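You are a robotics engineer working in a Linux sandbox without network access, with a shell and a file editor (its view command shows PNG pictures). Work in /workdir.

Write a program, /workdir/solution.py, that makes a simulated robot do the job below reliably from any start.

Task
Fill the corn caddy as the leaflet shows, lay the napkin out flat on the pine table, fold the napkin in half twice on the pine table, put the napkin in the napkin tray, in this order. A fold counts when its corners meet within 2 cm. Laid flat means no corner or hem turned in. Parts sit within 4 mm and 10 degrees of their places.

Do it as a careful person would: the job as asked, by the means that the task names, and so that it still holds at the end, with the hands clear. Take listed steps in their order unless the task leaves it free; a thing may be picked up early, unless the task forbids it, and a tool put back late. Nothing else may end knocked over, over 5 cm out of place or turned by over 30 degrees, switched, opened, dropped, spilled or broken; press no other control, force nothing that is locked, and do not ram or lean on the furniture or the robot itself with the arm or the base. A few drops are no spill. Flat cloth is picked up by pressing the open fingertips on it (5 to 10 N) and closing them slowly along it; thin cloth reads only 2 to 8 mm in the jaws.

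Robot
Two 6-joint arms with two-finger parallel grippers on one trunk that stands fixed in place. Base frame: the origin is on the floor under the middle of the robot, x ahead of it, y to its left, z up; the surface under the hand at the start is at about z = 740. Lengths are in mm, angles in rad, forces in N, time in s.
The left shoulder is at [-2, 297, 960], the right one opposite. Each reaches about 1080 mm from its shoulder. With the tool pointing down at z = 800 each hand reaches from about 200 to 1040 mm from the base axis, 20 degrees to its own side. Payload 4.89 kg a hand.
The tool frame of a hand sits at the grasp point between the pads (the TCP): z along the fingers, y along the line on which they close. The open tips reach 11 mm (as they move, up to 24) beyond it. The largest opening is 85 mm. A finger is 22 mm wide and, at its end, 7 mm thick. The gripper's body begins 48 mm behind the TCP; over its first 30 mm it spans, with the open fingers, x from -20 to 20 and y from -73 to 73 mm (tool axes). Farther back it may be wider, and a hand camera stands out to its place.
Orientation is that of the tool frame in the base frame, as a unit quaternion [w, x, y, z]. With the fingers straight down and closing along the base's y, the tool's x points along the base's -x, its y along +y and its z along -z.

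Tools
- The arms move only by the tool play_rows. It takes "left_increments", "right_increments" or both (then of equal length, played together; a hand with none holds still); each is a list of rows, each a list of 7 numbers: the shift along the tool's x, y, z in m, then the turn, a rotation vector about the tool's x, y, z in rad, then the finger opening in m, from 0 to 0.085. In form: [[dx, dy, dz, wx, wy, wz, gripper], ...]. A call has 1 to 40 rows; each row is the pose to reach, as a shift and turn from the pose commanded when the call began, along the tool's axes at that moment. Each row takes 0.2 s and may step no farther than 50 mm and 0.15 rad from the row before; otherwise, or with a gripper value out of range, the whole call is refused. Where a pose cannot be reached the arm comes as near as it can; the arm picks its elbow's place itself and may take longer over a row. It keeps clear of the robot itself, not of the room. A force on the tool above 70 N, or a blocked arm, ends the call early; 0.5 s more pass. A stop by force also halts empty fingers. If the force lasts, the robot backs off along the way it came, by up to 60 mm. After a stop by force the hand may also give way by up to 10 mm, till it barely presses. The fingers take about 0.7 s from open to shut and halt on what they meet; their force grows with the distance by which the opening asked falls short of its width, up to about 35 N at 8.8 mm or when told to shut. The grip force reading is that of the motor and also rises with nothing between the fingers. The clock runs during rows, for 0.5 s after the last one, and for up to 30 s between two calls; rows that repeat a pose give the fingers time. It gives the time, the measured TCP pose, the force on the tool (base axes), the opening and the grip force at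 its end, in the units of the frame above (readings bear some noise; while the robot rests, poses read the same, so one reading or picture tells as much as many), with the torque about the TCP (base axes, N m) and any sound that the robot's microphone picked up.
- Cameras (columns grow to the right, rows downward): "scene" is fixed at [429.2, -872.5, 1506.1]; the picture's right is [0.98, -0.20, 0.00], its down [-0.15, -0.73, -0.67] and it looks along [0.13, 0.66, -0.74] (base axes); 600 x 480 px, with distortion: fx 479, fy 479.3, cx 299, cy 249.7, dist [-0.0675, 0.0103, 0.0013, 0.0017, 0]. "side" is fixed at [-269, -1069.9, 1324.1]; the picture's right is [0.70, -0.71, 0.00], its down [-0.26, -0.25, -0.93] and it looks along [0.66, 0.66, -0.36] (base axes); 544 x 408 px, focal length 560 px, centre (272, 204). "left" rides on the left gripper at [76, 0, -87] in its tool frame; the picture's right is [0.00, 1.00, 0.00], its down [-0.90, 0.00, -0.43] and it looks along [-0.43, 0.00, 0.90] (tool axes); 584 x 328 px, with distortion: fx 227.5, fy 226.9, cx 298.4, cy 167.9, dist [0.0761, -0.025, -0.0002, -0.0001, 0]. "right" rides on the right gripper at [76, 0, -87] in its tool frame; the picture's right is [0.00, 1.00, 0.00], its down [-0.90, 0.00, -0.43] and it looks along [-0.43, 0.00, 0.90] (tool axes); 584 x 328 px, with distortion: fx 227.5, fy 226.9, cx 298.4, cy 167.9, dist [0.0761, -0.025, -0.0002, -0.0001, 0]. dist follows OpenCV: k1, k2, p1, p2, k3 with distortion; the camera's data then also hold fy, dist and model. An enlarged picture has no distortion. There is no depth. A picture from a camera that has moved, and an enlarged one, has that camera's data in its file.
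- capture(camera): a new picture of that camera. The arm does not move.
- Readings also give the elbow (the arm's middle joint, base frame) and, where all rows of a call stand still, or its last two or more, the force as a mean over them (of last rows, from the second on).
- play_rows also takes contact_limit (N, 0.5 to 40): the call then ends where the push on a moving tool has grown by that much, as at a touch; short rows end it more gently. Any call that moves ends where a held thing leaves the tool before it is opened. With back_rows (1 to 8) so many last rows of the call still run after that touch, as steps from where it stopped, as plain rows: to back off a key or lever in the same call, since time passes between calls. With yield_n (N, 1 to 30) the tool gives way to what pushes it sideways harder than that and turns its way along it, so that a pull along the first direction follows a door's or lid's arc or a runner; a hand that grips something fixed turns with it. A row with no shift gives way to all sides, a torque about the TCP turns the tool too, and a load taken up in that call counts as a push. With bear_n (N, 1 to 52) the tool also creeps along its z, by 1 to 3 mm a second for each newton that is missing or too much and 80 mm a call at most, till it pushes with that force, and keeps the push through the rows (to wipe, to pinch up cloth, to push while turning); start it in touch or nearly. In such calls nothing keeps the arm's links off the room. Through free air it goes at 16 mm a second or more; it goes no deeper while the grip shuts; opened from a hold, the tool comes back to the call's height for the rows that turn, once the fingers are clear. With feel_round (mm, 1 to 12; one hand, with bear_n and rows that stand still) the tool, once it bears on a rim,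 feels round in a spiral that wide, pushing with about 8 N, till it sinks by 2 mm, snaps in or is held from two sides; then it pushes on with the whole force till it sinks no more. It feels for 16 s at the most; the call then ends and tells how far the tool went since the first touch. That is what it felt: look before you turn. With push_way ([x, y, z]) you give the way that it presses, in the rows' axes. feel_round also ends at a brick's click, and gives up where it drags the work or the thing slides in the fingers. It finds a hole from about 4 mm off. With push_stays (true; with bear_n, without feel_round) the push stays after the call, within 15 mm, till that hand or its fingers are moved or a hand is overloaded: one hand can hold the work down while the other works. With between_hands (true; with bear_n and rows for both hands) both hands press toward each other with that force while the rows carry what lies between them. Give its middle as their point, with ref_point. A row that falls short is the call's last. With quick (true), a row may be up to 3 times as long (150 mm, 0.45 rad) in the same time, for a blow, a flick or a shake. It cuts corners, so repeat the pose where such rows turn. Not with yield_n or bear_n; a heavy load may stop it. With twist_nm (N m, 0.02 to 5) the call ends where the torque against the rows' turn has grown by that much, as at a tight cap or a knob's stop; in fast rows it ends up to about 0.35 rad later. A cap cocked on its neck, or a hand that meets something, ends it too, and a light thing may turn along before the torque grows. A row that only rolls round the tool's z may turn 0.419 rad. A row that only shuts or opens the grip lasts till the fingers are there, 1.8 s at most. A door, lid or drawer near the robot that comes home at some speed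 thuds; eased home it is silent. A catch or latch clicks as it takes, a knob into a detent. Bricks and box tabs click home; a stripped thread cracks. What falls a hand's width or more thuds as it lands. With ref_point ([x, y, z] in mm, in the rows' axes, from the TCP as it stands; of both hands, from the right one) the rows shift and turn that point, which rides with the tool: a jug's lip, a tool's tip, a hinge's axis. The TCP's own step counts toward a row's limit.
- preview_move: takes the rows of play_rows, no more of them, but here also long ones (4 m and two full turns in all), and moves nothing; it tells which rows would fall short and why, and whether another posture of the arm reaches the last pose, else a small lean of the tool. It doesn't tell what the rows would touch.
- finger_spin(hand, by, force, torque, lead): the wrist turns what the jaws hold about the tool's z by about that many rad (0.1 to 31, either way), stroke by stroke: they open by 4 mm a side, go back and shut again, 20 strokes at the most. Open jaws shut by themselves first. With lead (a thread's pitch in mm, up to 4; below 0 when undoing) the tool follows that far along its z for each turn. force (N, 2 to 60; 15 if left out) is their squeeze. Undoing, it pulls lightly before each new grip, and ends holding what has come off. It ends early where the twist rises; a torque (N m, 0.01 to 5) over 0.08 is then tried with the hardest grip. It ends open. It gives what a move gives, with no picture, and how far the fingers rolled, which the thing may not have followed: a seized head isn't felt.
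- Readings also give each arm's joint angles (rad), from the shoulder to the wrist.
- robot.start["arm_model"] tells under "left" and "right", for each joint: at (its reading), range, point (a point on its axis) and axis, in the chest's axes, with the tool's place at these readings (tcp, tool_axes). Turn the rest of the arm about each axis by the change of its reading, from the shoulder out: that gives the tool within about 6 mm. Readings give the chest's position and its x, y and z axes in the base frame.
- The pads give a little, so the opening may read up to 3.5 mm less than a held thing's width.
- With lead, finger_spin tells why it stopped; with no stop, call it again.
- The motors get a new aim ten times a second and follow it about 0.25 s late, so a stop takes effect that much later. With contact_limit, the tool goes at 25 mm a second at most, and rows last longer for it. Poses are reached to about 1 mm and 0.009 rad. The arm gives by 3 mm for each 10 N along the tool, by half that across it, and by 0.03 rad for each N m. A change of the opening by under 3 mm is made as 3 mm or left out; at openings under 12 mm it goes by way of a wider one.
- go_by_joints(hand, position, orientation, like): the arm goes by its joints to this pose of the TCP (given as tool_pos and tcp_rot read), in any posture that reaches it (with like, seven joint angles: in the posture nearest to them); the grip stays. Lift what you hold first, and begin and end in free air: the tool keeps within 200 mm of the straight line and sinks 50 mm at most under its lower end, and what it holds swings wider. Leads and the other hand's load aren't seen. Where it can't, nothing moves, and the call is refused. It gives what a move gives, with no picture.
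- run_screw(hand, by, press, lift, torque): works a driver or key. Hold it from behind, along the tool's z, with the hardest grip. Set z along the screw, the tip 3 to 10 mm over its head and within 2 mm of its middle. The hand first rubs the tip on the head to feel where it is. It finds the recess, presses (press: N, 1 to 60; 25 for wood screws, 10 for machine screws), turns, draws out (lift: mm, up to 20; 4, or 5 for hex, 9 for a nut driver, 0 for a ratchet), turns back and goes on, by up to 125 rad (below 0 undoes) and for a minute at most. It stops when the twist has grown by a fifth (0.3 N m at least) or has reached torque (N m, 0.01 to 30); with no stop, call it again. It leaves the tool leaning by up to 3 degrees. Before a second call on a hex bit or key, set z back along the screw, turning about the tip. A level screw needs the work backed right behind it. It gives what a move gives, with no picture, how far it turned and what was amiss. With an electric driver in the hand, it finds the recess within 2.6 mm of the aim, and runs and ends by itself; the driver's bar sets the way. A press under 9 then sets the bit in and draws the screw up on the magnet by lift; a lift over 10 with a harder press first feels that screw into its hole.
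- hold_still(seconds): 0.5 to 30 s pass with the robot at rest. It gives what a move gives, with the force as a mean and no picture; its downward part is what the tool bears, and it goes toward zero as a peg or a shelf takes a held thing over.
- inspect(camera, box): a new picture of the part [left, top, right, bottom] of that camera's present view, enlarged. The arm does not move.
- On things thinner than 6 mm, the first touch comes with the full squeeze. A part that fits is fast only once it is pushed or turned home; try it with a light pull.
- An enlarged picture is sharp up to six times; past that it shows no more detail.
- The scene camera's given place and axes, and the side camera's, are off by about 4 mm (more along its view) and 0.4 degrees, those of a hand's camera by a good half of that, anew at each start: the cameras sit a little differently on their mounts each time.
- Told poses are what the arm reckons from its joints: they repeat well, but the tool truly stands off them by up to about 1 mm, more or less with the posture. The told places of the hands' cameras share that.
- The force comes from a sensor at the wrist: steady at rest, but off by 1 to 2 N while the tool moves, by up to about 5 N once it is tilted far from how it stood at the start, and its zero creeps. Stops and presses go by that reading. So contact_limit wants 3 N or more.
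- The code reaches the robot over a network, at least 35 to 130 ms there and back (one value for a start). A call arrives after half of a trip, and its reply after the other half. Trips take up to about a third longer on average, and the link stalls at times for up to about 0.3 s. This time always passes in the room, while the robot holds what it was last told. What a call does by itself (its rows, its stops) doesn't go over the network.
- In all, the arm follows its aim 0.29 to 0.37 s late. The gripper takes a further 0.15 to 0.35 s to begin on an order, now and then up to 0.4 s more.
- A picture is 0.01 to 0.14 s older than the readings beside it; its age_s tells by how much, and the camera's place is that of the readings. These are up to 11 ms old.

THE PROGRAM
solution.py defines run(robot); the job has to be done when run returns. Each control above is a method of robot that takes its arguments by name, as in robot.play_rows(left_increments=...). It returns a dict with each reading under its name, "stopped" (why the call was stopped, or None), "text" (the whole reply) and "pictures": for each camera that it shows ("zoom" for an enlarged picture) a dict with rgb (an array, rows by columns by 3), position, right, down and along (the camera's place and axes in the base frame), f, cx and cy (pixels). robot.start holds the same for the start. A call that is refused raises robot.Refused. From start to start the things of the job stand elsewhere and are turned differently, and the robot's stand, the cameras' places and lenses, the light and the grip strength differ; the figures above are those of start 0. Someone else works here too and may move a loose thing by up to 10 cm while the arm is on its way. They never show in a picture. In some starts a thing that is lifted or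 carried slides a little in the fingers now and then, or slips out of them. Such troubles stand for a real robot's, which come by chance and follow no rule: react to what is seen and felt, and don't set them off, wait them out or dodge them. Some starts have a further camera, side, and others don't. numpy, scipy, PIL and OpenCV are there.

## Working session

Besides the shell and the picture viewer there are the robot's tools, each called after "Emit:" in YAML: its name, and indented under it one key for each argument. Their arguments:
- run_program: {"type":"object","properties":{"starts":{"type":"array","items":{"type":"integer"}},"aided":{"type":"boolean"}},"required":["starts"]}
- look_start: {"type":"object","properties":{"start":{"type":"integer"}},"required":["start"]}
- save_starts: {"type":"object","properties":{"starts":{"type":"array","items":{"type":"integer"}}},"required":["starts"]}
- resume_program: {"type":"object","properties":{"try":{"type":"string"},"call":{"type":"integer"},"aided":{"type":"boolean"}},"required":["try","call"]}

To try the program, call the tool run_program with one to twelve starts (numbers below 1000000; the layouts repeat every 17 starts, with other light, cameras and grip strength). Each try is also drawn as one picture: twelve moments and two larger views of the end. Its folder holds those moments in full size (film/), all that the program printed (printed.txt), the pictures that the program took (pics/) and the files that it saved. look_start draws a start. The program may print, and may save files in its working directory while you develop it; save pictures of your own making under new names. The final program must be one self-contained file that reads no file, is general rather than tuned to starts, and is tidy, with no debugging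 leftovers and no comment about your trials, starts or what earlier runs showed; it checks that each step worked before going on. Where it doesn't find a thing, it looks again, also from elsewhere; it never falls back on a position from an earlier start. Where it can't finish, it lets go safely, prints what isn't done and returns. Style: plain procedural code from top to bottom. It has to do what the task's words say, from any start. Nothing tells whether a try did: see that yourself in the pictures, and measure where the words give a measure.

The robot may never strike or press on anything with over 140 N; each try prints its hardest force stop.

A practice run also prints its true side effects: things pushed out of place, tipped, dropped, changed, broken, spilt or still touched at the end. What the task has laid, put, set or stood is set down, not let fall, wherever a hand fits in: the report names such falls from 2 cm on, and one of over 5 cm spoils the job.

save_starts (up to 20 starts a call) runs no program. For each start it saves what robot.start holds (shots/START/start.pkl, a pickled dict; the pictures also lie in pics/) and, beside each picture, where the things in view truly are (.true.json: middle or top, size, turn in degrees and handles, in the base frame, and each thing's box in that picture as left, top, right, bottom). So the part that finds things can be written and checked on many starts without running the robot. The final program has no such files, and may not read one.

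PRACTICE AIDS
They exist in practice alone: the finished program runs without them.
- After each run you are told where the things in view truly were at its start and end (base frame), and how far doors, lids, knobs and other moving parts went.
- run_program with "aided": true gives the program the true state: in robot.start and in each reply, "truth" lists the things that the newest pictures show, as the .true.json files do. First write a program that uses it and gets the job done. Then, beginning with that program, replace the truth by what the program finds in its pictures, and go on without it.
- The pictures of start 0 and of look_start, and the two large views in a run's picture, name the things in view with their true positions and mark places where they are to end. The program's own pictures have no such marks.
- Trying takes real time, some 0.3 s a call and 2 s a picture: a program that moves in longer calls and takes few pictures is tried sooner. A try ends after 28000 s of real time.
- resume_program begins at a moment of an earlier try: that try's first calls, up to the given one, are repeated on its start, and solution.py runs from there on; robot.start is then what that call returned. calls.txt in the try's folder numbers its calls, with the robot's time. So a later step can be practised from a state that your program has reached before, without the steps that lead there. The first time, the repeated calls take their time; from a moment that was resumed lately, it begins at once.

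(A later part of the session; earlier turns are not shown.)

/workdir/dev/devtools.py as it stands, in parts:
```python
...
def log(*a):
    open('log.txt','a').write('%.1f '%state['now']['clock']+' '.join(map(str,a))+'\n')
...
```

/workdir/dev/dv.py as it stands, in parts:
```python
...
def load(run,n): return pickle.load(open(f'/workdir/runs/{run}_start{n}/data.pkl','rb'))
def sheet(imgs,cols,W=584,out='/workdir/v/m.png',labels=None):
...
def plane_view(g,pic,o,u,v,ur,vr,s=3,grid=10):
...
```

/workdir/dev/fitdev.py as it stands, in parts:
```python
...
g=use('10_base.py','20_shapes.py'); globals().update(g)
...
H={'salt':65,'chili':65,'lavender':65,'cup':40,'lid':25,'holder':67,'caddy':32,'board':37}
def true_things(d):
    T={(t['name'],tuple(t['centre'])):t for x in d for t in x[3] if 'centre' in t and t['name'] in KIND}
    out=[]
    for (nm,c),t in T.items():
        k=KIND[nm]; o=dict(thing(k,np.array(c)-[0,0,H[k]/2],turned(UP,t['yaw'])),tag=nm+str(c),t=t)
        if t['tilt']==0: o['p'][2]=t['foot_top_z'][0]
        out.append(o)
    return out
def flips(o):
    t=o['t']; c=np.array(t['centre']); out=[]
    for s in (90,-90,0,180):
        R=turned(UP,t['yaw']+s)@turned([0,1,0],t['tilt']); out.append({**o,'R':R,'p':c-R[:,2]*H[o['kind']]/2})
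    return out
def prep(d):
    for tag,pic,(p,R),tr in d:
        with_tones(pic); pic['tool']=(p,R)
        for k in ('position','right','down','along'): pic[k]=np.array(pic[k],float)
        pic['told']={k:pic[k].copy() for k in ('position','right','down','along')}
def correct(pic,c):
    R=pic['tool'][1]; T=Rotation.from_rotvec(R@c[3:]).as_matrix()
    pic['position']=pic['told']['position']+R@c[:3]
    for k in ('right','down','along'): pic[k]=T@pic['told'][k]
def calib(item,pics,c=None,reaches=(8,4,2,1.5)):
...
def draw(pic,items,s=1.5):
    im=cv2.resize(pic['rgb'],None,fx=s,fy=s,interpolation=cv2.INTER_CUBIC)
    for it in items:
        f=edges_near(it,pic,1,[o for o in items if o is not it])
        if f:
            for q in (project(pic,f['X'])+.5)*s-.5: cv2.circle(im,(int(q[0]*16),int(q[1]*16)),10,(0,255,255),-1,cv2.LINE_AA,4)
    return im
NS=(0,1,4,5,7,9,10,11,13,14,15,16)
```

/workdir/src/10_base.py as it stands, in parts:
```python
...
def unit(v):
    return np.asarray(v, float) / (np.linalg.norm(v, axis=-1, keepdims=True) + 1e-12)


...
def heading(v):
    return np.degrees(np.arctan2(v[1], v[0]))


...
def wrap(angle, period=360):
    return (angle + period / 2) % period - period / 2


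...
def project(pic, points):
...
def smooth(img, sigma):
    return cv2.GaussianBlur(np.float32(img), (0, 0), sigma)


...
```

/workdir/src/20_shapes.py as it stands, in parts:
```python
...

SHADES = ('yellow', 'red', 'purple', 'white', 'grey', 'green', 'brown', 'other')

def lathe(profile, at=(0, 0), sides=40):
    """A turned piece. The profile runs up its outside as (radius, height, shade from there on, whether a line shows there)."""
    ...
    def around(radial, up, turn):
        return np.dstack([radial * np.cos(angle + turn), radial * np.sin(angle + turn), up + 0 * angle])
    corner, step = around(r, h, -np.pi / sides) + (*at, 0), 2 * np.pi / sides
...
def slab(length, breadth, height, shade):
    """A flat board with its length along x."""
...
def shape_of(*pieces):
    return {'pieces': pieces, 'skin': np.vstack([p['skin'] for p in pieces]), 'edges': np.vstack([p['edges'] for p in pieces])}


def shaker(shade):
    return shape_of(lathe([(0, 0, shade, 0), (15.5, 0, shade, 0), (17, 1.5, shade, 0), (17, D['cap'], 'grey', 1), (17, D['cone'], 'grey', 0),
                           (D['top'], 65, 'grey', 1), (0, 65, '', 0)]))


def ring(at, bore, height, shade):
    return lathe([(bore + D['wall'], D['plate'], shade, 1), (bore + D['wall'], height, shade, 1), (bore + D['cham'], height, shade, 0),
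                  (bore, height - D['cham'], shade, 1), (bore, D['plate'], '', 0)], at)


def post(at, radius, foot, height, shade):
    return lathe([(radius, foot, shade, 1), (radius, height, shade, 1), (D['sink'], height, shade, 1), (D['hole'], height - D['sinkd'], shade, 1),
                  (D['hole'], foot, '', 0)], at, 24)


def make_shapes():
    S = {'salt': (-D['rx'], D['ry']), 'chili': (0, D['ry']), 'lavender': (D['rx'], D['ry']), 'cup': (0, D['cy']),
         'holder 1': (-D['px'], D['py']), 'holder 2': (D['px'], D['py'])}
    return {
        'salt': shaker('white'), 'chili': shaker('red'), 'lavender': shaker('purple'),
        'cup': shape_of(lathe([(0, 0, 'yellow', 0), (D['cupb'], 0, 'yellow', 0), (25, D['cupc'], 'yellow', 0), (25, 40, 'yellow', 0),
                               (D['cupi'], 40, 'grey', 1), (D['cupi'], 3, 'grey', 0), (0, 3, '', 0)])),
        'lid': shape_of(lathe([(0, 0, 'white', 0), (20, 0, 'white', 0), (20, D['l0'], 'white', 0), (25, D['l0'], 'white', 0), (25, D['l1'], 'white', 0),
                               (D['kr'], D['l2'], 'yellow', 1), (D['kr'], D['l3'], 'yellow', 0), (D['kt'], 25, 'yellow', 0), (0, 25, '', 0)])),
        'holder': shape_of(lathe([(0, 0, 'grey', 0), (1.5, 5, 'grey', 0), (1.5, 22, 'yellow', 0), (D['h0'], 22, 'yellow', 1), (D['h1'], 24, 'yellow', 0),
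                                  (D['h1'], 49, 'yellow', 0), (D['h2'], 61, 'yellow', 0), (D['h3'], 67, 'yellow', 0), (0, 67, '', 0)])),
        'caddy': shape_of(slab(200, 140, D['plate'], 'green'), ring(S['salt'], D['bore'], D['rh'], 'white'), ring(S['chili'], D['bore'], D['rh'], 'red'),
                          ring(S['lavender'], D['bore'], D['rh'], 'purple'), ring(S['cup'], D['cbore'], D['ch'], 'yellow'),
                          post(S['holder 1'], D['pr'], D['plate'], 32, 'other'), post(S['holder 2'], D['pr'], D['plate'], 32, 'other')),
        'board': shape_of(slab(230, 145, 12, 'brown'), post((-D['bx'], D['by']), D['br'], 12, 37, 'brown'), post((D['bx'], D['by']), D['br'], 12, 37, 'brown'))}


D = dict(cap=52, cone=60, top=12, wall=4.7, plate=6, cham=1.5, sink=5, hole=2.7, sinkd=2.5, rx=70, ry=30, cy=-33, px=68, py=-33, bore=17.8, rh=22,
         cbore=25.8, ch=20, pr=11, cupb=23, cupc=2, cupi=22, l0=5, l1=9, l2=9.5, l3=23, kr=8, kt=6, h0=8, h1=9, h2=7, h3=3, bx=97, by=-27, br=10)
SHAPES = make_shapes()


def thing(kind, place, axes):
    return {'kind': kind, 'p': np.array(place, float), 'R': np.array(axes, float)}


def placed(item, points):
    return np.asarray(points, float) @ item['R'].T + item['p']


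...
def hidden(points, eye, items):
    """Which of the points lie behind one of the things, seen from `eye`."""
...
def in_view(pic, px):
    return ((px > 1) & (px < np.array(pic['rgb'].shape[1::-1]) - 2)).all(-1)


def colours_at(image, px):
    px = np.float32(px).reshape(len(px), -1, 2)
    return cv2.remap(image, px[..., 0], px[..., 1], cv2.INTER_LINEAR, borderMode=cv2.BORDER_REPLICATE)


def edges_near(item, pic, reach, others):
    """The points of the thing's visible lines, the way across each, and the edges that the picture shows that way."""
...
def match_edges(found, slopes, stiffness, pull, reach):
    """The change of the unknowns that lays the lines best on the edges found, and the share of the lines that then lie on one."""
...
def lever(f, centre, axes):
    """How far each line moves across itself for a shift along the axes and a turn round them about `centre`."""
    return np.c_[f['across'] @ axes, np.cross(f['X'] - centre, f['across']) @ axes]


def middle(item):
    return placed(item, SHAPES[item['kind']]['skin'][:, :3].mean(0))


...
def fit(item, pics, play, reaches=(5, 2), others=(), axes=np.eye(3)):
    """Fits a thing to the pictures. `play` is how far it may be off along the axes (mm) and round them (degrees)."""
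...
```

View /workdir/v/m.png

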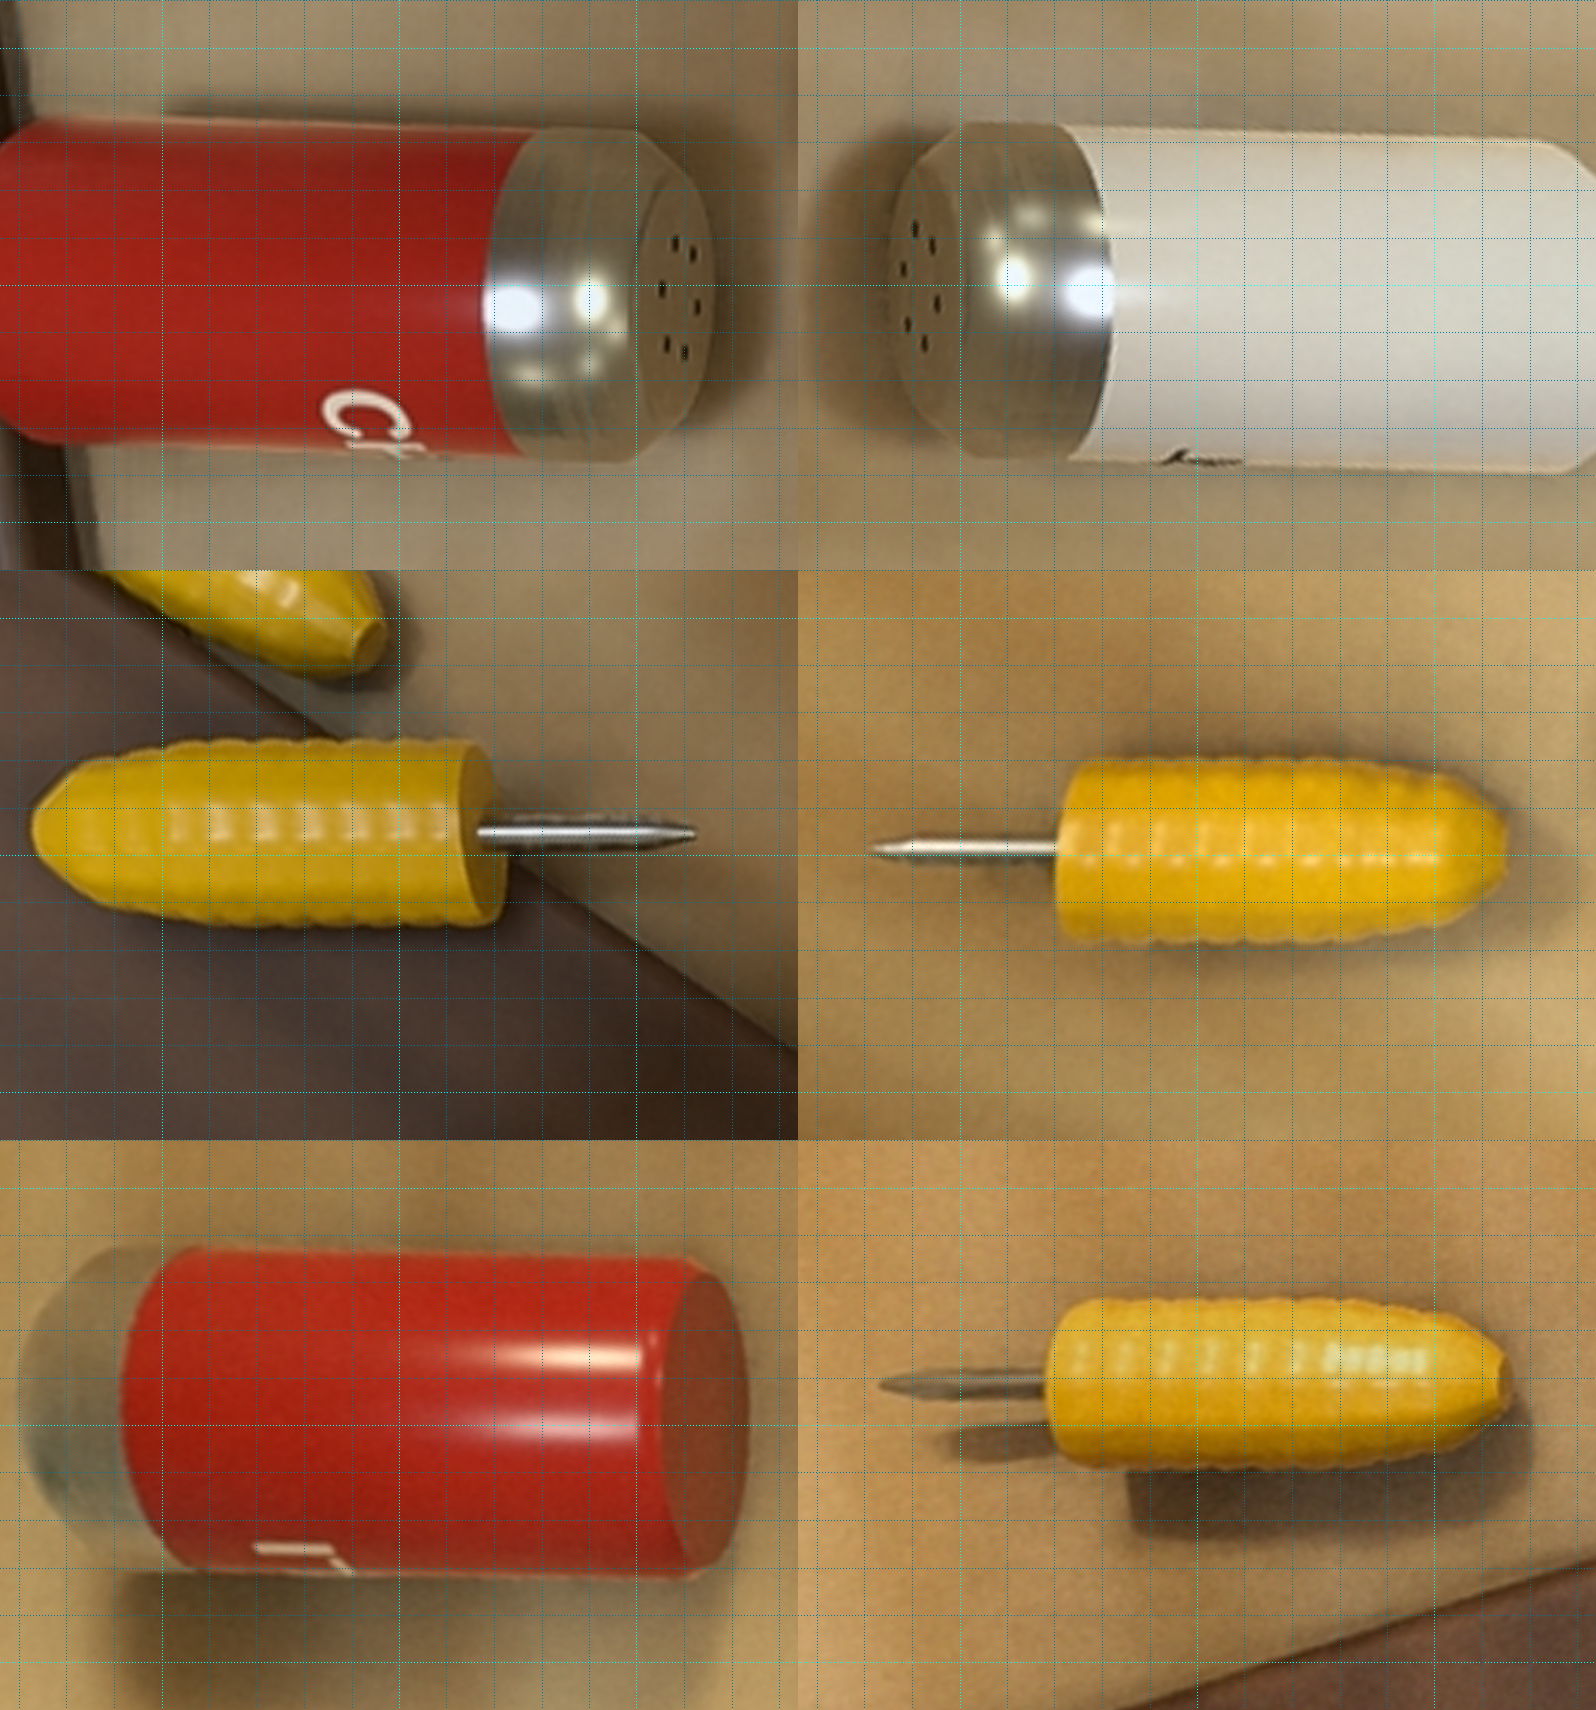

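```bash
cd /workdir; sed -i 's/up + 0 \* angle\])/up + 0 * radial * angle])/' src/20_shapes.py; cat > dev/t.py <<'E'
exec(open('/workdir/dev/fitdev.py').read())
ims=[]
for n in NS:
    d=load('021',n); prep(d); T=true_things(d); cad=[t for t in T if t['kind']=='caddy'][0]
    pics=[x[1] for x in d if x[0] in('caddy','survey0','survey1','survey2')]; t0=time.time()
    it,c,met=calib(cad,pics)
    print(n,(it['p']-cad['p']).round(2),round(wrap(heading(it['R'][:,0])-cad['t']['yaw']),2),c[:3].round(2),np.degrees(c[3:]).round(2),round(met,2),round(time.time()-t0,2),[ (fit(it,[p],(5,5,.01,.01,.01,3))['p']-it['p'])[:2].round(2).tolist() for p in pics[3:]])
    if n==0:
        for x in d: correct(x[1],c)
        ims=[draw(d[k][1],[it]) for k in (6,7,23,24)]
sheet(ims,2,876)
E
python3 dev/t.py
```

```text
0 [ 0.06  0.01 -0.  ] 0.34 [0.81 1.44 0.73] [-0.02 -0.32 -0.  ] 0.63 0.28 [[-0.01, -0.07], [-0.08, 0.04], [0.06, 0.04]]
1 [-0.29  1.53  0.05] -0.23 [-0.12  0.25  3.67] [ 0.01  0.2  -0.16] 0.65 0.3 [[-0.06, 0.05], [0.06, -0.0], [-0.05, -0.03]]
4 [-0.14  0.52  0.06] -0.34 [-3.8   1.08  6.94] [-0.2  -0.01  0.25] 0.62 0.31 [[-0.04, 0.01], [-0.04, -0.02], [-0.09, 0.06]]
5 [-1.07 -0.9  -0.04] -0.38 [-0.42  1.34 -1.5 ] [-0.1  -0.1   0.15] 0.63 0.31 [[-0.12, -0.05], [-0.11, 0.03], [-0.1, 0.04]]
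7 [ 0.01 -0.5  -0.01] -0.42 [ 0.55 -0.43 -0.59] [ 0.04 -0.04  0.05] 0.56 0.31 [[-0.01, -0.13], [-0.08, 0.12], [0.16, 0.04]]
9 [-1.75  1.03  0.01] 0.51 [-0.75  0.38 -0.03] [-0.11 -0.16  0.04] 0.65 0.31 [[-0.19, 0.11], [0.11, 0.03], [-0.11, -0.13]]
10 [-0.92  0.13  0.04] 0.26 [ 0.44 -1.12 -0.09] [-0.05  0.05 -0.46] 0.65 0.31 [[-0.04, -0.23], [-0.19, 0.16], [0.15, 0.07]]
11 [-0.59 -1.11 -0.02] 0.35 [ 1.16  0.55 -0.27] [ 0.06 -0.2  -0.13] 0.62 0.32 [[-0.06, 0.01], [0.0, 0.03], [-0.03, -0.03]]
13 [-0.23 -0.41 -0.05] -0.2 [ 2.05  3.02 -4.98] [-0.05  0.02 -0.3 ] 0.63 0.32 [[-0.11, 0.01], [-0.04, 0.01], [-0.13, 0.03]]
14 [-0.12 -0.03 -0.02] 0.58 [ 1.65  0.21 -2.03] [ 0.11  0.03 -0.12] 0.6 0.33 [[-0.02, -0.08], [-0.11, 0.01], [-0.03, 0.11]]
15 [ 1.18 -0.75  0.01] -0.06 [-0.85 -1.71  1.  ] [-0.13 -0.51  0.17] 0.53 0.34 [[-0.13, -0.12], [-0.09, 0.11], [-0.0, 0.03]]
16 [-0.44  0.27 -0.03] 0.02 [ 0.14  1.92 -2.97] [-0.14 -0.02 -0.01] 0.67 0.33 [[-0.16, 0.01], [0.03, 0.08], [-0.02, -0.11]]
```

```bash
cd /workdir; cat > dev/t.py <<'E'
exec(open('/workdir/dev/fitdev.py').read())
D=g['D']
def rebuild(): g['SHAPES'].update(g['make_shapes']())
def dslopes(kind,keys):
    base=g['make_shapes']()[kind]['edges'][:,:3]; out=[]
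    for k in keys:
        for e in (1e-3,-1e-3):
            D[k]+=e; E=g['make_shapes']()[kind]['edges'][:,:3]; D[k]-=e
            if len(E)==len(base): out.append((E-base)/e); break
    return np.array(out)
data={}
for n in NS:
    d=load('021',n); prep(d); T=true_things(d); cad=[t for t in T if t['kind']=='caddy'][0]
    pics=[x[1] for x in d if x[0] in('caddy','survey0','survey1','survey2','side')]
    data[n]=[d,T,pics,*calib(cad,pics)]
keys='wall plate cham sink hole sinkd rx ry cy px py bore rh cbore ch pr'.split()
for it_ in range(5):
    dE=dslopes('caddy',keys); xs=[]
    for n,(d,T,pics,it,c,met) in data.items():
        it,c,met=calib(it,pics,c,(2,)); data[n][3:]=it,c,met
        found=[edges_near(it,p,2.5,[]) for p in pics]; ce=middle(it)
        st=1/np.r_[20,20,.3,.002,.002,.1,3,3,3,.008,.008,.008,[1]*len(keys)]**2
        J=[np.c_[lever(f,ce,np.eye(3)),-lever(f,p['position'],p['tool'][1]),np.einsum('kni,ni->nk',dE[:,f['pick']],f['across']@it['R'])] for f,p in zip(found,pics)]
        x,m=match_edges(found,J,st,np.r_[0,0,740-it['p'][2],0,0,0,-c,[0]*len(keys)],2.5 if it_<2 else 1); xs.append(x[12:])
    xs=np.array(xs); up=(np.median(xs,0)+xs[0])/2
    for k,u in zip(keys,up): D[k]+=u
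    rebuild(); print({k:round(float(D[k]),2) for k in keys},np.mean([v[5] for v in data.values()]).round(3))
print(xs.std(0).round(2))
for n,(d,T,pics,it,c,met) in data.items(): print(n,c[:3].round(2),end=' ')
d,T,pics,it,c,met=data[0]
sheet([draw(d[k][1],[it]) for k in (7,23)],2,876)
E
python3 dev/t.py
```

```text
{'wall': 5.54, 'plate': 5.0, 'cham': 0.34, 'sink': 2.31, 'hole': 2.1, 'sinkd': 1.37, 'rx': 70.08, 'ry': 30.3, 'cy': -33.79, 'px': 70.04, 'py': -33.72, 'bore': 17.63, 'rh': 21.78, 'cbore': 25.65, 'ch': 18.73, 'pr': 11.0} 0.615
{'wall': 5.55, 'plate': 4.96, 'cham': 0.3, 'sink': 2.26, 'hole': 2.39, 'sinkd': 1.36, 'rx': 70.08, 'ry': 30.16, 'cy': -33.91, 'px': 70.08, 'py': -33.89, 'bore': 17.63, 'rh': 21.81, 'cbore': 25.66, 'ch': 18.51, 'pr': 11.05} 0.849
{'wall': 5.55, 'plate': 4.98, 'cham': 0.3, 'sink': 2.23, 'hole': 2.39, 'sinkd': 1.37, 'rx': 70.08, 'ry': 30.1, 'cy': -33.96, 'px': 70.07, 'py': -33.96, 'bore': 17.64, 'rh': 21.9, 'cbore': 25.66, 'ch': 18.48, 'pr': 11.05} 0.85
{'wall': 5.55, 'plate': 5.01, 'cham': 0.3, 'sink': 2.23, 'hole': 2.38, 'sinkd': 1.37, 'rx': 70.07, 'ry': 30.07, 'cy': -33.99, 'px': 70.07, 'py': -34.0, 'bore': 17.64, 'rh': 21.95, 'cbore': 25.66, 'ch': 18.48, 'pr': 11.05} 0.85
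{'wall': 5.55, 'plate': 5.03, 'cham': 0.3, 'sink': 2.23, 'hole': 2.39, 'sinkd': 1.37, 'rx': 70.07, 'ry': 30.05, 'cy': -34.0, 'px': 70.07, 'py': -34.03, 'bore': 17.64, 'rh': 21.98, 'cbore': 25.66, 'ch': 18.48, 'pr': 11.05} 0.85
[0.19 0.34 0.14 0.1  0.1  0.05 0.1  0.07 0.04 0.11 0.04 0.1  0.07 0.11
 0.19 0.07]
0 [0.79 1.7  0.3 ] 1 [0.08 0.2  2.51] 4 [-3.79  1.05  5.9 ] 5 [-0.43  1.26 -2.5 ] 7 [ 0.64 -0.51 -1.92] 9 [-0.61  0.34 -1.19] 10 [ 0.47 -1.3  -1.22] 11 [ 1.28  0.5  -1.44] 13 [ 2.11  2.95 -6.04] 14 [ 1.65  0.14 -3.1 ] 15 [-0.93 -1.75 -0.04] 16 [ 0.25  1.91 -4.09] 
```

```bash
cd /workdir; python3 - <<'E'
s=open('src/20_shapes.py').read()
a=s.index("D = dict("); b=s.index("SHAPES = make_shapes()")
s=s[:a]+"""D = dict(cap=52, cone=60, top=12, wall=5.55, plate=5.5, cham=0.5, sink=4.7, hole=2.4, sinkd=1.6, rx=70, ry=30, cy=-34, px=70, py=-34, bore=17.65, rh=22,
         cbore=25.65, ch=18.5, pr=11, cupb=23, cupc=2, cupi=22, l0=5, l1=9, l2=9.5, l3=23, kr=8, kt=6, h0=8, h1=9, h2=7, h3=3, bx=97, by=-27, br=10)
"""+s[b:]
s=s.replace("(D['sink'], height, shade, 1)","(D['sink'], height, shade, 0)")
open('src/20_shapes.py','w').write(s)
E
cat > dev/t.py <<'E'
exec(open('/workdir/dev/fitdev.py').read())
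D=g['D']
def rebuild(): g['SHAPES'].update(g['make_shapes']())
def dslopes(kind,keys):
    base=g['make_shapes']()[kind]['edges'][:,:3]; out=[]
    for k in keys:
        for e in (1e-3,-1e-3):
            D[k]+=e; E=g['make_shapes']()[kind]['edges'][:,:3]; D[k]-=e
            if len(E)==len(base): out.append((E-base)/e); break
    return np.array(out)
obs=[]; store={}
for n in NS:
    d=load('021',n); prep(d); T=true_things(d); cad=[t for t in T if t['kind']=='caddy'][0]
    it,c,met=calib(cad,[x[1] for x in d if x[0] in('caddy','survey0','survey1','survey2')])
    for x in d: correct(x[1],c)
    fitted=[it]
    for o in T:
        if o['kind']=='caddy': continue
        pics=[x[1] for x in d if x[0] in(o['tag'],'survey0','survey1','survey2')]
        play=(3,3,.3,.2,.2,3) if o['t']['tilt']==0 else (3,3,1,5,5,5)
        b=max((fit(f,pics,play,(3,2)) for f in (flips(o) if o['t']['tilt'] else [o])),key=lambda f:f['met'])
        obs.append([b,pics,play]); fitted.append(b)
    store[n]=c,fitted
pickle.dump(store,open('dev/fit021.pkl','wb'))
for kinds,keys in ((('salt','chili','lavender'),'cap cone top'),(('cup',),'cupb cupc cupi'),(('lid',),'l0 l1 l2 l3 kr kt'),(('holder',),'h0 h1 h2 h3'),(('board',),'bx by br')):
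    keys=keys.split()
    for it_ in range(6):
        dE=dslopes(kinds[0],keys); xs=[]; ms=[]
        for ob in obs:
            it,pics,play=ob
            if it['kind'] not in kinds: continue
            it=ob[0]=fit(it,pics,play,(1.5,)); reach=(8 if kinds==('board',) else 3) if it_<3 else 1.2
            found=[f for f in (edges_near(it,p,reach,[]) for p in pics) if f]; ce=middle(it)
            st=1/np.r_[play[:3],np.radians(play[3:]),[2]*len(keys)]**2
            J=[np.c_[lever(f,ce,np.eye(3)),np.einsum('kni,ni->nk',dE[:,f['pick']],f['across']@it['R'])] for f in found]
            x,m=match_edges(found,J,st,0*st,reach); xs.append(x[6:]); ms.append(it['met'])
        for k,u in zip(keys,np.median(xs,0)): D[k]+=u
        rebuild()
    print({k:round(float(D[k]),2) for k in keys},np.std(xs,0).round(2),np.sort(ms).round(2)[[0,1,len(ms)//2,-1]])
    dv=np.array([placed(o[0],[0,0,H[o[0]['kind']]/2])-o[0]['t']['centre'] for o in obs if o[0]['kind'] in kinds]); print(dv.mean(0).round(2),dv.std(0).round(2),np.abs(dv).max(0).round(1))
ims=[]
for k in ('salt','lavender','cup','lid','holder'):
    for o in [o for o in obs if o[0]['kind']==k][1:6:2]: ims.append(draw(o[1][3],[o[0]],1.5)[45:445,238:638])
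sheet(ims,5,340)
E
python3 dev/t.py
```

```text
{'cap': 51.23, 'cone': 59.45, 'top': 12.66} [0.43 0.92 0.15] [0.53 0.54 0.67 0.77]
[-0.15  0.28  1.29] [0.75 0.74 0.6 ] [1.6 1.9 2.3]
{'cupb': 23.0, 'cupc': 2.81, 'cupi': 22.21} [0.17 0.28 0.08] [0.56 0.59 0.64 0.72]
[-0.26  0.16  0.52] [0.66 0.74 0.46] [1.4 1.4 1.4]
{'l0': 6.62, 'l1': 8.86, 'l2': 14.15, 'l3': 23.16, 'kr': 7.4, 'kt': 6.0} [0.57 0.12 0.97 0.15 0.12 0.  ] [0.71 0.78 0.89 0.93]
[-0.13  0.25  0.8 ] [0.63 0.9  0.3 ] [1.3 2.4 1.2]
{'h0': 7.9, 'h1': 8.38, 'h2': 6.76, 'h3': 2.48} [0.29 0.19 0.21 0.48] [0.61 0.67 0.74 0.79]
[-0.27  0.05  0.82] [0.69 0.77 0.39] [1.4 1.3 1.8]
{'bx': 91.83, 'by': -33.64, 'br': 6.82} [0.72 0.67 0.14] [0.62 0.62 0.65 0.67]
[ 0.16  0.08 -0.82] [0.79 0.85 0.26] [1.9 1.7 1.3]
```

View /workdir/v/m.png

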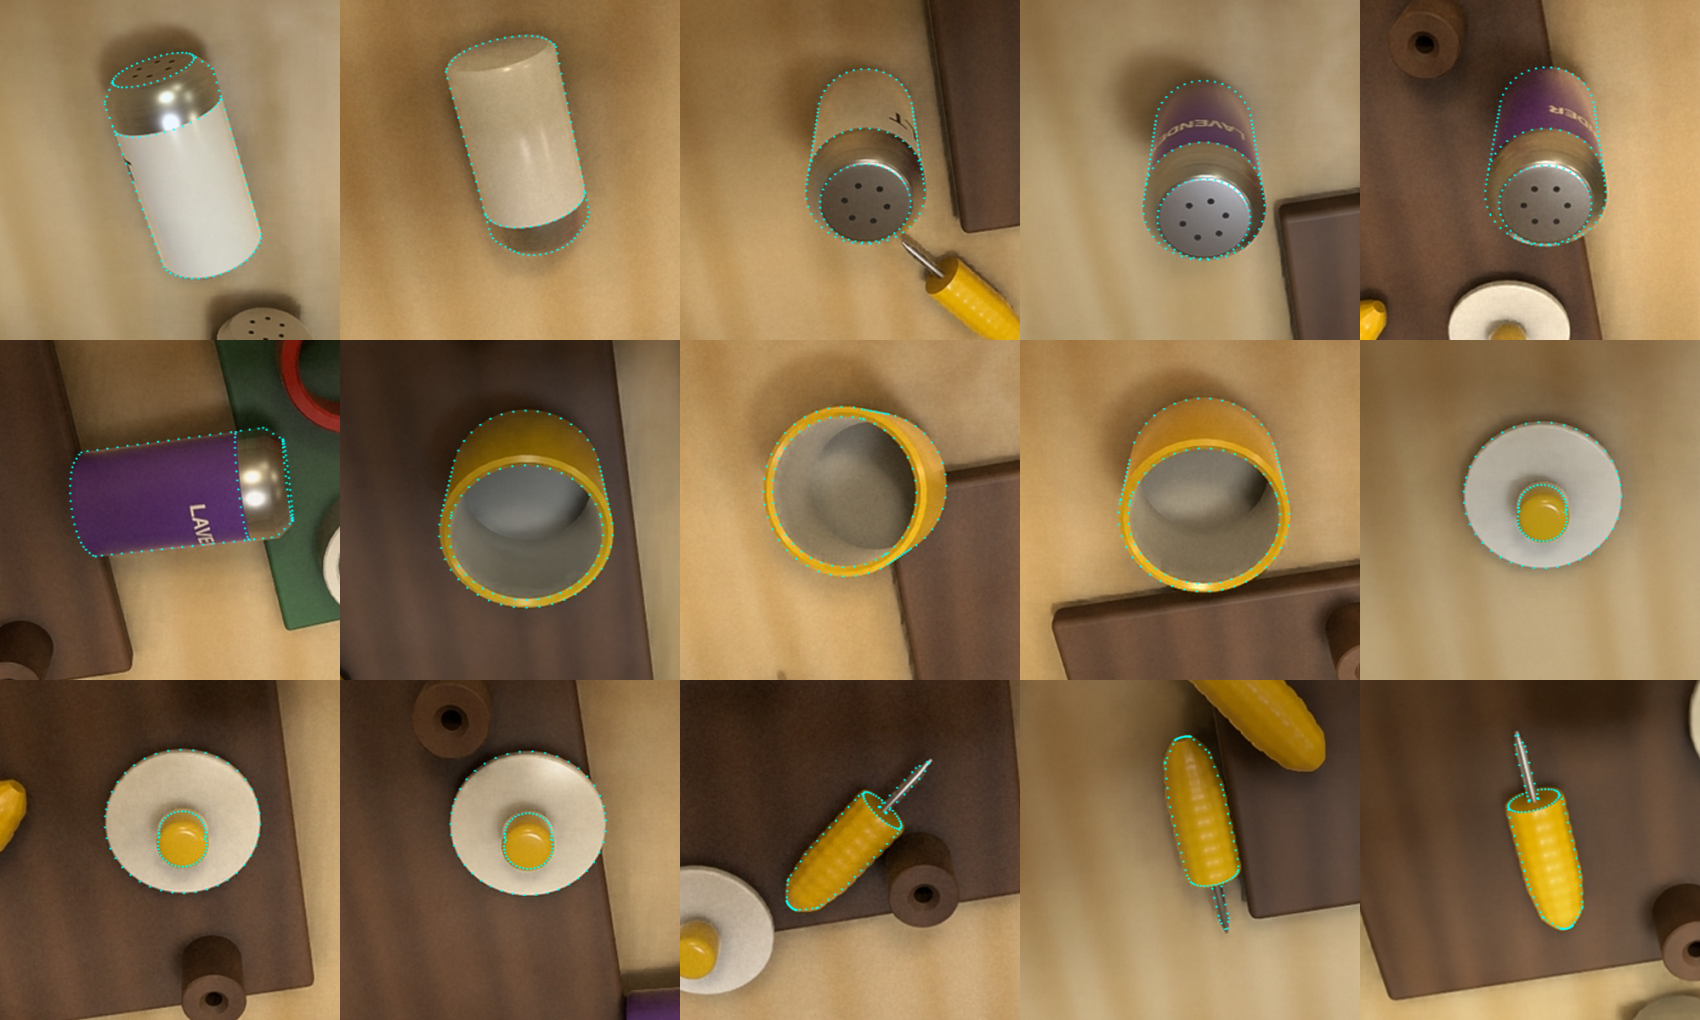

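```bash
cd /workdir; python3 - <<'E'
s=open('src/20_shapes.py').read()
a=s.index("def shaker("); b=s.index("def thing(")
s=s[:a]+'''def shaker(shade):
    return shape_of(lathe([(0, 0, shade, 0), (15.5, 0, shade, 0), (17, 1.5, shade, 0), (17, 51, 'steel', 1), (17, 59, 'steel', 0),
                           (12.7, 64.7, 'steel', 1), (0, 64.7, '', 0)]))


def ring(at, bore, height, shade):
    return lathe([(bore + 5.5, 5, shade, 1), (bore + 5.5, height, shade, 1), (bore + 0.5, height, shade, 0),
                  (bore, height - 0.5, shade, 1), (bore, 5, '', 0)], at)


def post(at, foot, height, shade):
    return lathe([(11, foot, shade, 1), (11, height, shade, 1), (4.7, height, shade, 0), (2.4, height - 1.6, shade, 1),
                  (2.4, foot, '', 0)], at, 24)


# Where the foot of each part belongs on the caddy, in the leaflet's order, and the height of the rim that it passes.
SEATS = [('salt', (-70, 30, 6), 22), ('chili', (0, 30, 6), 22), ('lavender', (70, 30, 6), 22), ('cup', (0, -34, 6), 19),
         ('lid', (0, -34, 41), 46), ('holder', (-70, -34, 10), 32), ('holder', (70, -34, 10), 32)]
SHAPES = {
    'salt': shaker('white'), 'chili': shaker('red'), 'lavender': shaker('purple'),
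    'cup': shape_of(lathe([(0, 0, 'yellow', 0), (23, 0, 'yellow', 0), (25, 2.5, 'yellow', 0), (25, 39.7, 'yellow', 0),
                           (22.2, 39.7, 'white', 1), (22.2, 3, 'white', 0), (0, 3, '', 0)])),
    'lid': shape_of(lathe([(0, 0, 'white', 0), (21, 0, 'white', 0), (21, 5, 'white', 0), (25, 5, 'white', 0), (25, 8.3, 'white', 0),
                           (7.4, 12, 'yellow', 1), (7.4, 22.7, 'yellow', 0), (6, 24.5, 'yellow', 0), (0, 24.5, '', 0)])),
    'holder': shape_of(lathe([(0, 0, 'steel', 0), (1.5, 5, 'steel', 0), (1.5, 22, 'yellow', 0), (8, 22, 'yellow', 1),
                              (8.5, 24, 'yellow', 0), (8.5, 49, 'yellow', 0), (6.8, 61, 'yellow', 0), (2.5, 67, 'yellow', 0),
                              (0, 67, '', 0)])),
    'caddy': shape_of(slab(200, 140, 5, 'green'), ring((-70, 30), 17.7, 21.4, 'white'), ring((0, 30), 17.7, 21.4, 'red'),
                      ring((70, 30), 17.7, 21.4, 'purple'), ring((0, -34), 25.7, 18, 'yellow'),
                      post((-70, -34), 5, 31.5, 'wood'), post((70, -34), 5, 31.5, 'wood')),
    'board': shape_of(slab(230, 145, 11.5, 'brown'), post((-96, -30), 11.5, 37, 'brown'), post((96, -30), 11.5, 37, 'brown'))}


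'''+s[b:]
s=s.replace("SHADES = ('yellow', 'red', 'purple', 'white', 'grey', 'green', 'brown', 'other')","SHADES = ('yellow', 'red', 'purple', 'white', 'steel', 'green', 'brown', 'wood')")
open('src/20_shapes.py','w').write(s)
E
cat > dev/t.py <<'E'
exec(open('/workdir/dev/fitdev.py').read())
store=pickle.load(open('dev/fit021.pkl','rb')); rows=[]; ims=[]
for n in NS:
    d=load('021',n); prep(d); c,items=store[n]
    for x in d: correct(x[1],c)
    if n==5:
        b=[i for i in items if i['kind']=='board'][0]; ims=[plane_view(g,d[k][1],placed(b,[0,0,37]),b['R'][:,0],b['R'][:,1],(-130,130),(-70,10),s=3) for k in (1,3)]
    meds=[]
    for x in d[:23]:
        pic=x[1]; L=np.log(smooth(pic['rgb'],.6)+6); eye=pic['position']
        if x[0].startswith('full'): continue
        G=np.c_[np.random.uniform(-60,330,1500),np.random.uniform(-280,200,1500),np.zeros(1500)]+items[0]['p']
        G=G[in_view(pic,project(pic,G))]; G=G[~hidden(G,eye,items)]
        if len(G)<10: continue
        tab=colours_at(L,project(pic,G))[:,0]; ref=np.median(tab,0); meds.append([ref[0]-ref[1],ref[2]-ref[1],ref[1]])
        if not x[0].startswith('survey'): continue
        rows.append(np.c_[tab-ref,np.full(len(tab),7),np.full(len(tab),-1)])
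        for it in items:
            sk=SHAPES[it['kind']]['skin']; sk=sk[np.random.rand(len(sk))<sk[:,6]/12]; P=placed(it,sk[:,:3]); ok=((sk[:,3:6]@it['R'].T)*unit(eye-P)).sum(1)>.45
            ok&=in_view(pic,project(pic,P)); ok[ok]=~hidden(P[ok],eye,items)
            if ok.sum(): rows.append(np.c_[colours_at(L,project(pic,P[ok]))[:,0]-ref,sk[ok,7],np.full(ok.sum(),list(H).index(it['kind']))])
    meds=np.array(meds); print(n,meds.mean(0).round(2),meds.std(0).round(2))
A=np.vstack(rows); np.save('dev/col.npy',A)
cols=[(255,220,0),(255,0,0),(200,80,255),(255,255,255),(0,200,255),(0,200,0),(140,90,50),(255,160,120)]
out=[]
for mode in (0,1):
    im=np.zeros((640,780,3),np.uint8)
    for v in np.arange(-3,3,.5): cv2.line(im,(int(390+v*160*1.5-150),0),(int(390+v*160*1.5-150),640),(60,60,60) if v else (130,130,130)); cv2.line(im,(0,int(320-v*160)),(780,int(320-v*160)),(60,60,60) if v else (130,130,130))
    for k in (7,5,6,0,1,2,4,3):
        B=A[(A[:,3]==k)&~((k==7)&(A[:,4]>=0))]; B=B[np.random.permutation(len(B))[:2500]]
        xx=(B[:,0]-B[:,1]) if mode==0 else (B[:,2]-B[:,1]); yy=(B[:,2]-B[:,1]) if mode==0 else B[:,1]
        im[np.clip(320-yy*160,0,639).astype(int),np.clip(240+xx*240,0,779).astype(int)]=cols[k]
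    out.append(im)
sheet(out+ims,2,780)
E
python3 dev/t.py
```

```text
0 [ 0.22 -0.38  4.92] [0.02 0.04 0.13]
1 [ 0.16 -0.33  4.95] [0.02 0.03 0.14]
4 [ 0.18 -0.4   5.19] [0.02 0.04 0.12]
5 [ 0.22 -0.43  4.99] [0.02 0.03 0.11]
7 [ 0.18 -0.41  4.91] [0.02 0.03 0.09]
9 [ 0.23 -0.43  4.97] [0.03 0.03 0.15]
10 [ 0.19 -0.38  5.26] [0.02 0.04 0.08]
11 [ 0.18 -0.41  5.12] [0.02 0.04 0.12]
13 [ 0.22 -0.4   5.13] [0.02 0.04 0.07]
14 [ 0.24 -0.4   4.85] [0.02 0.03 0.12]
15 [ 0.25 -0.45  4.61] [0.03 0.03 0.18]
16 [ 0.24 -0.43  5.03] [0.02 0.03 0.17]
```

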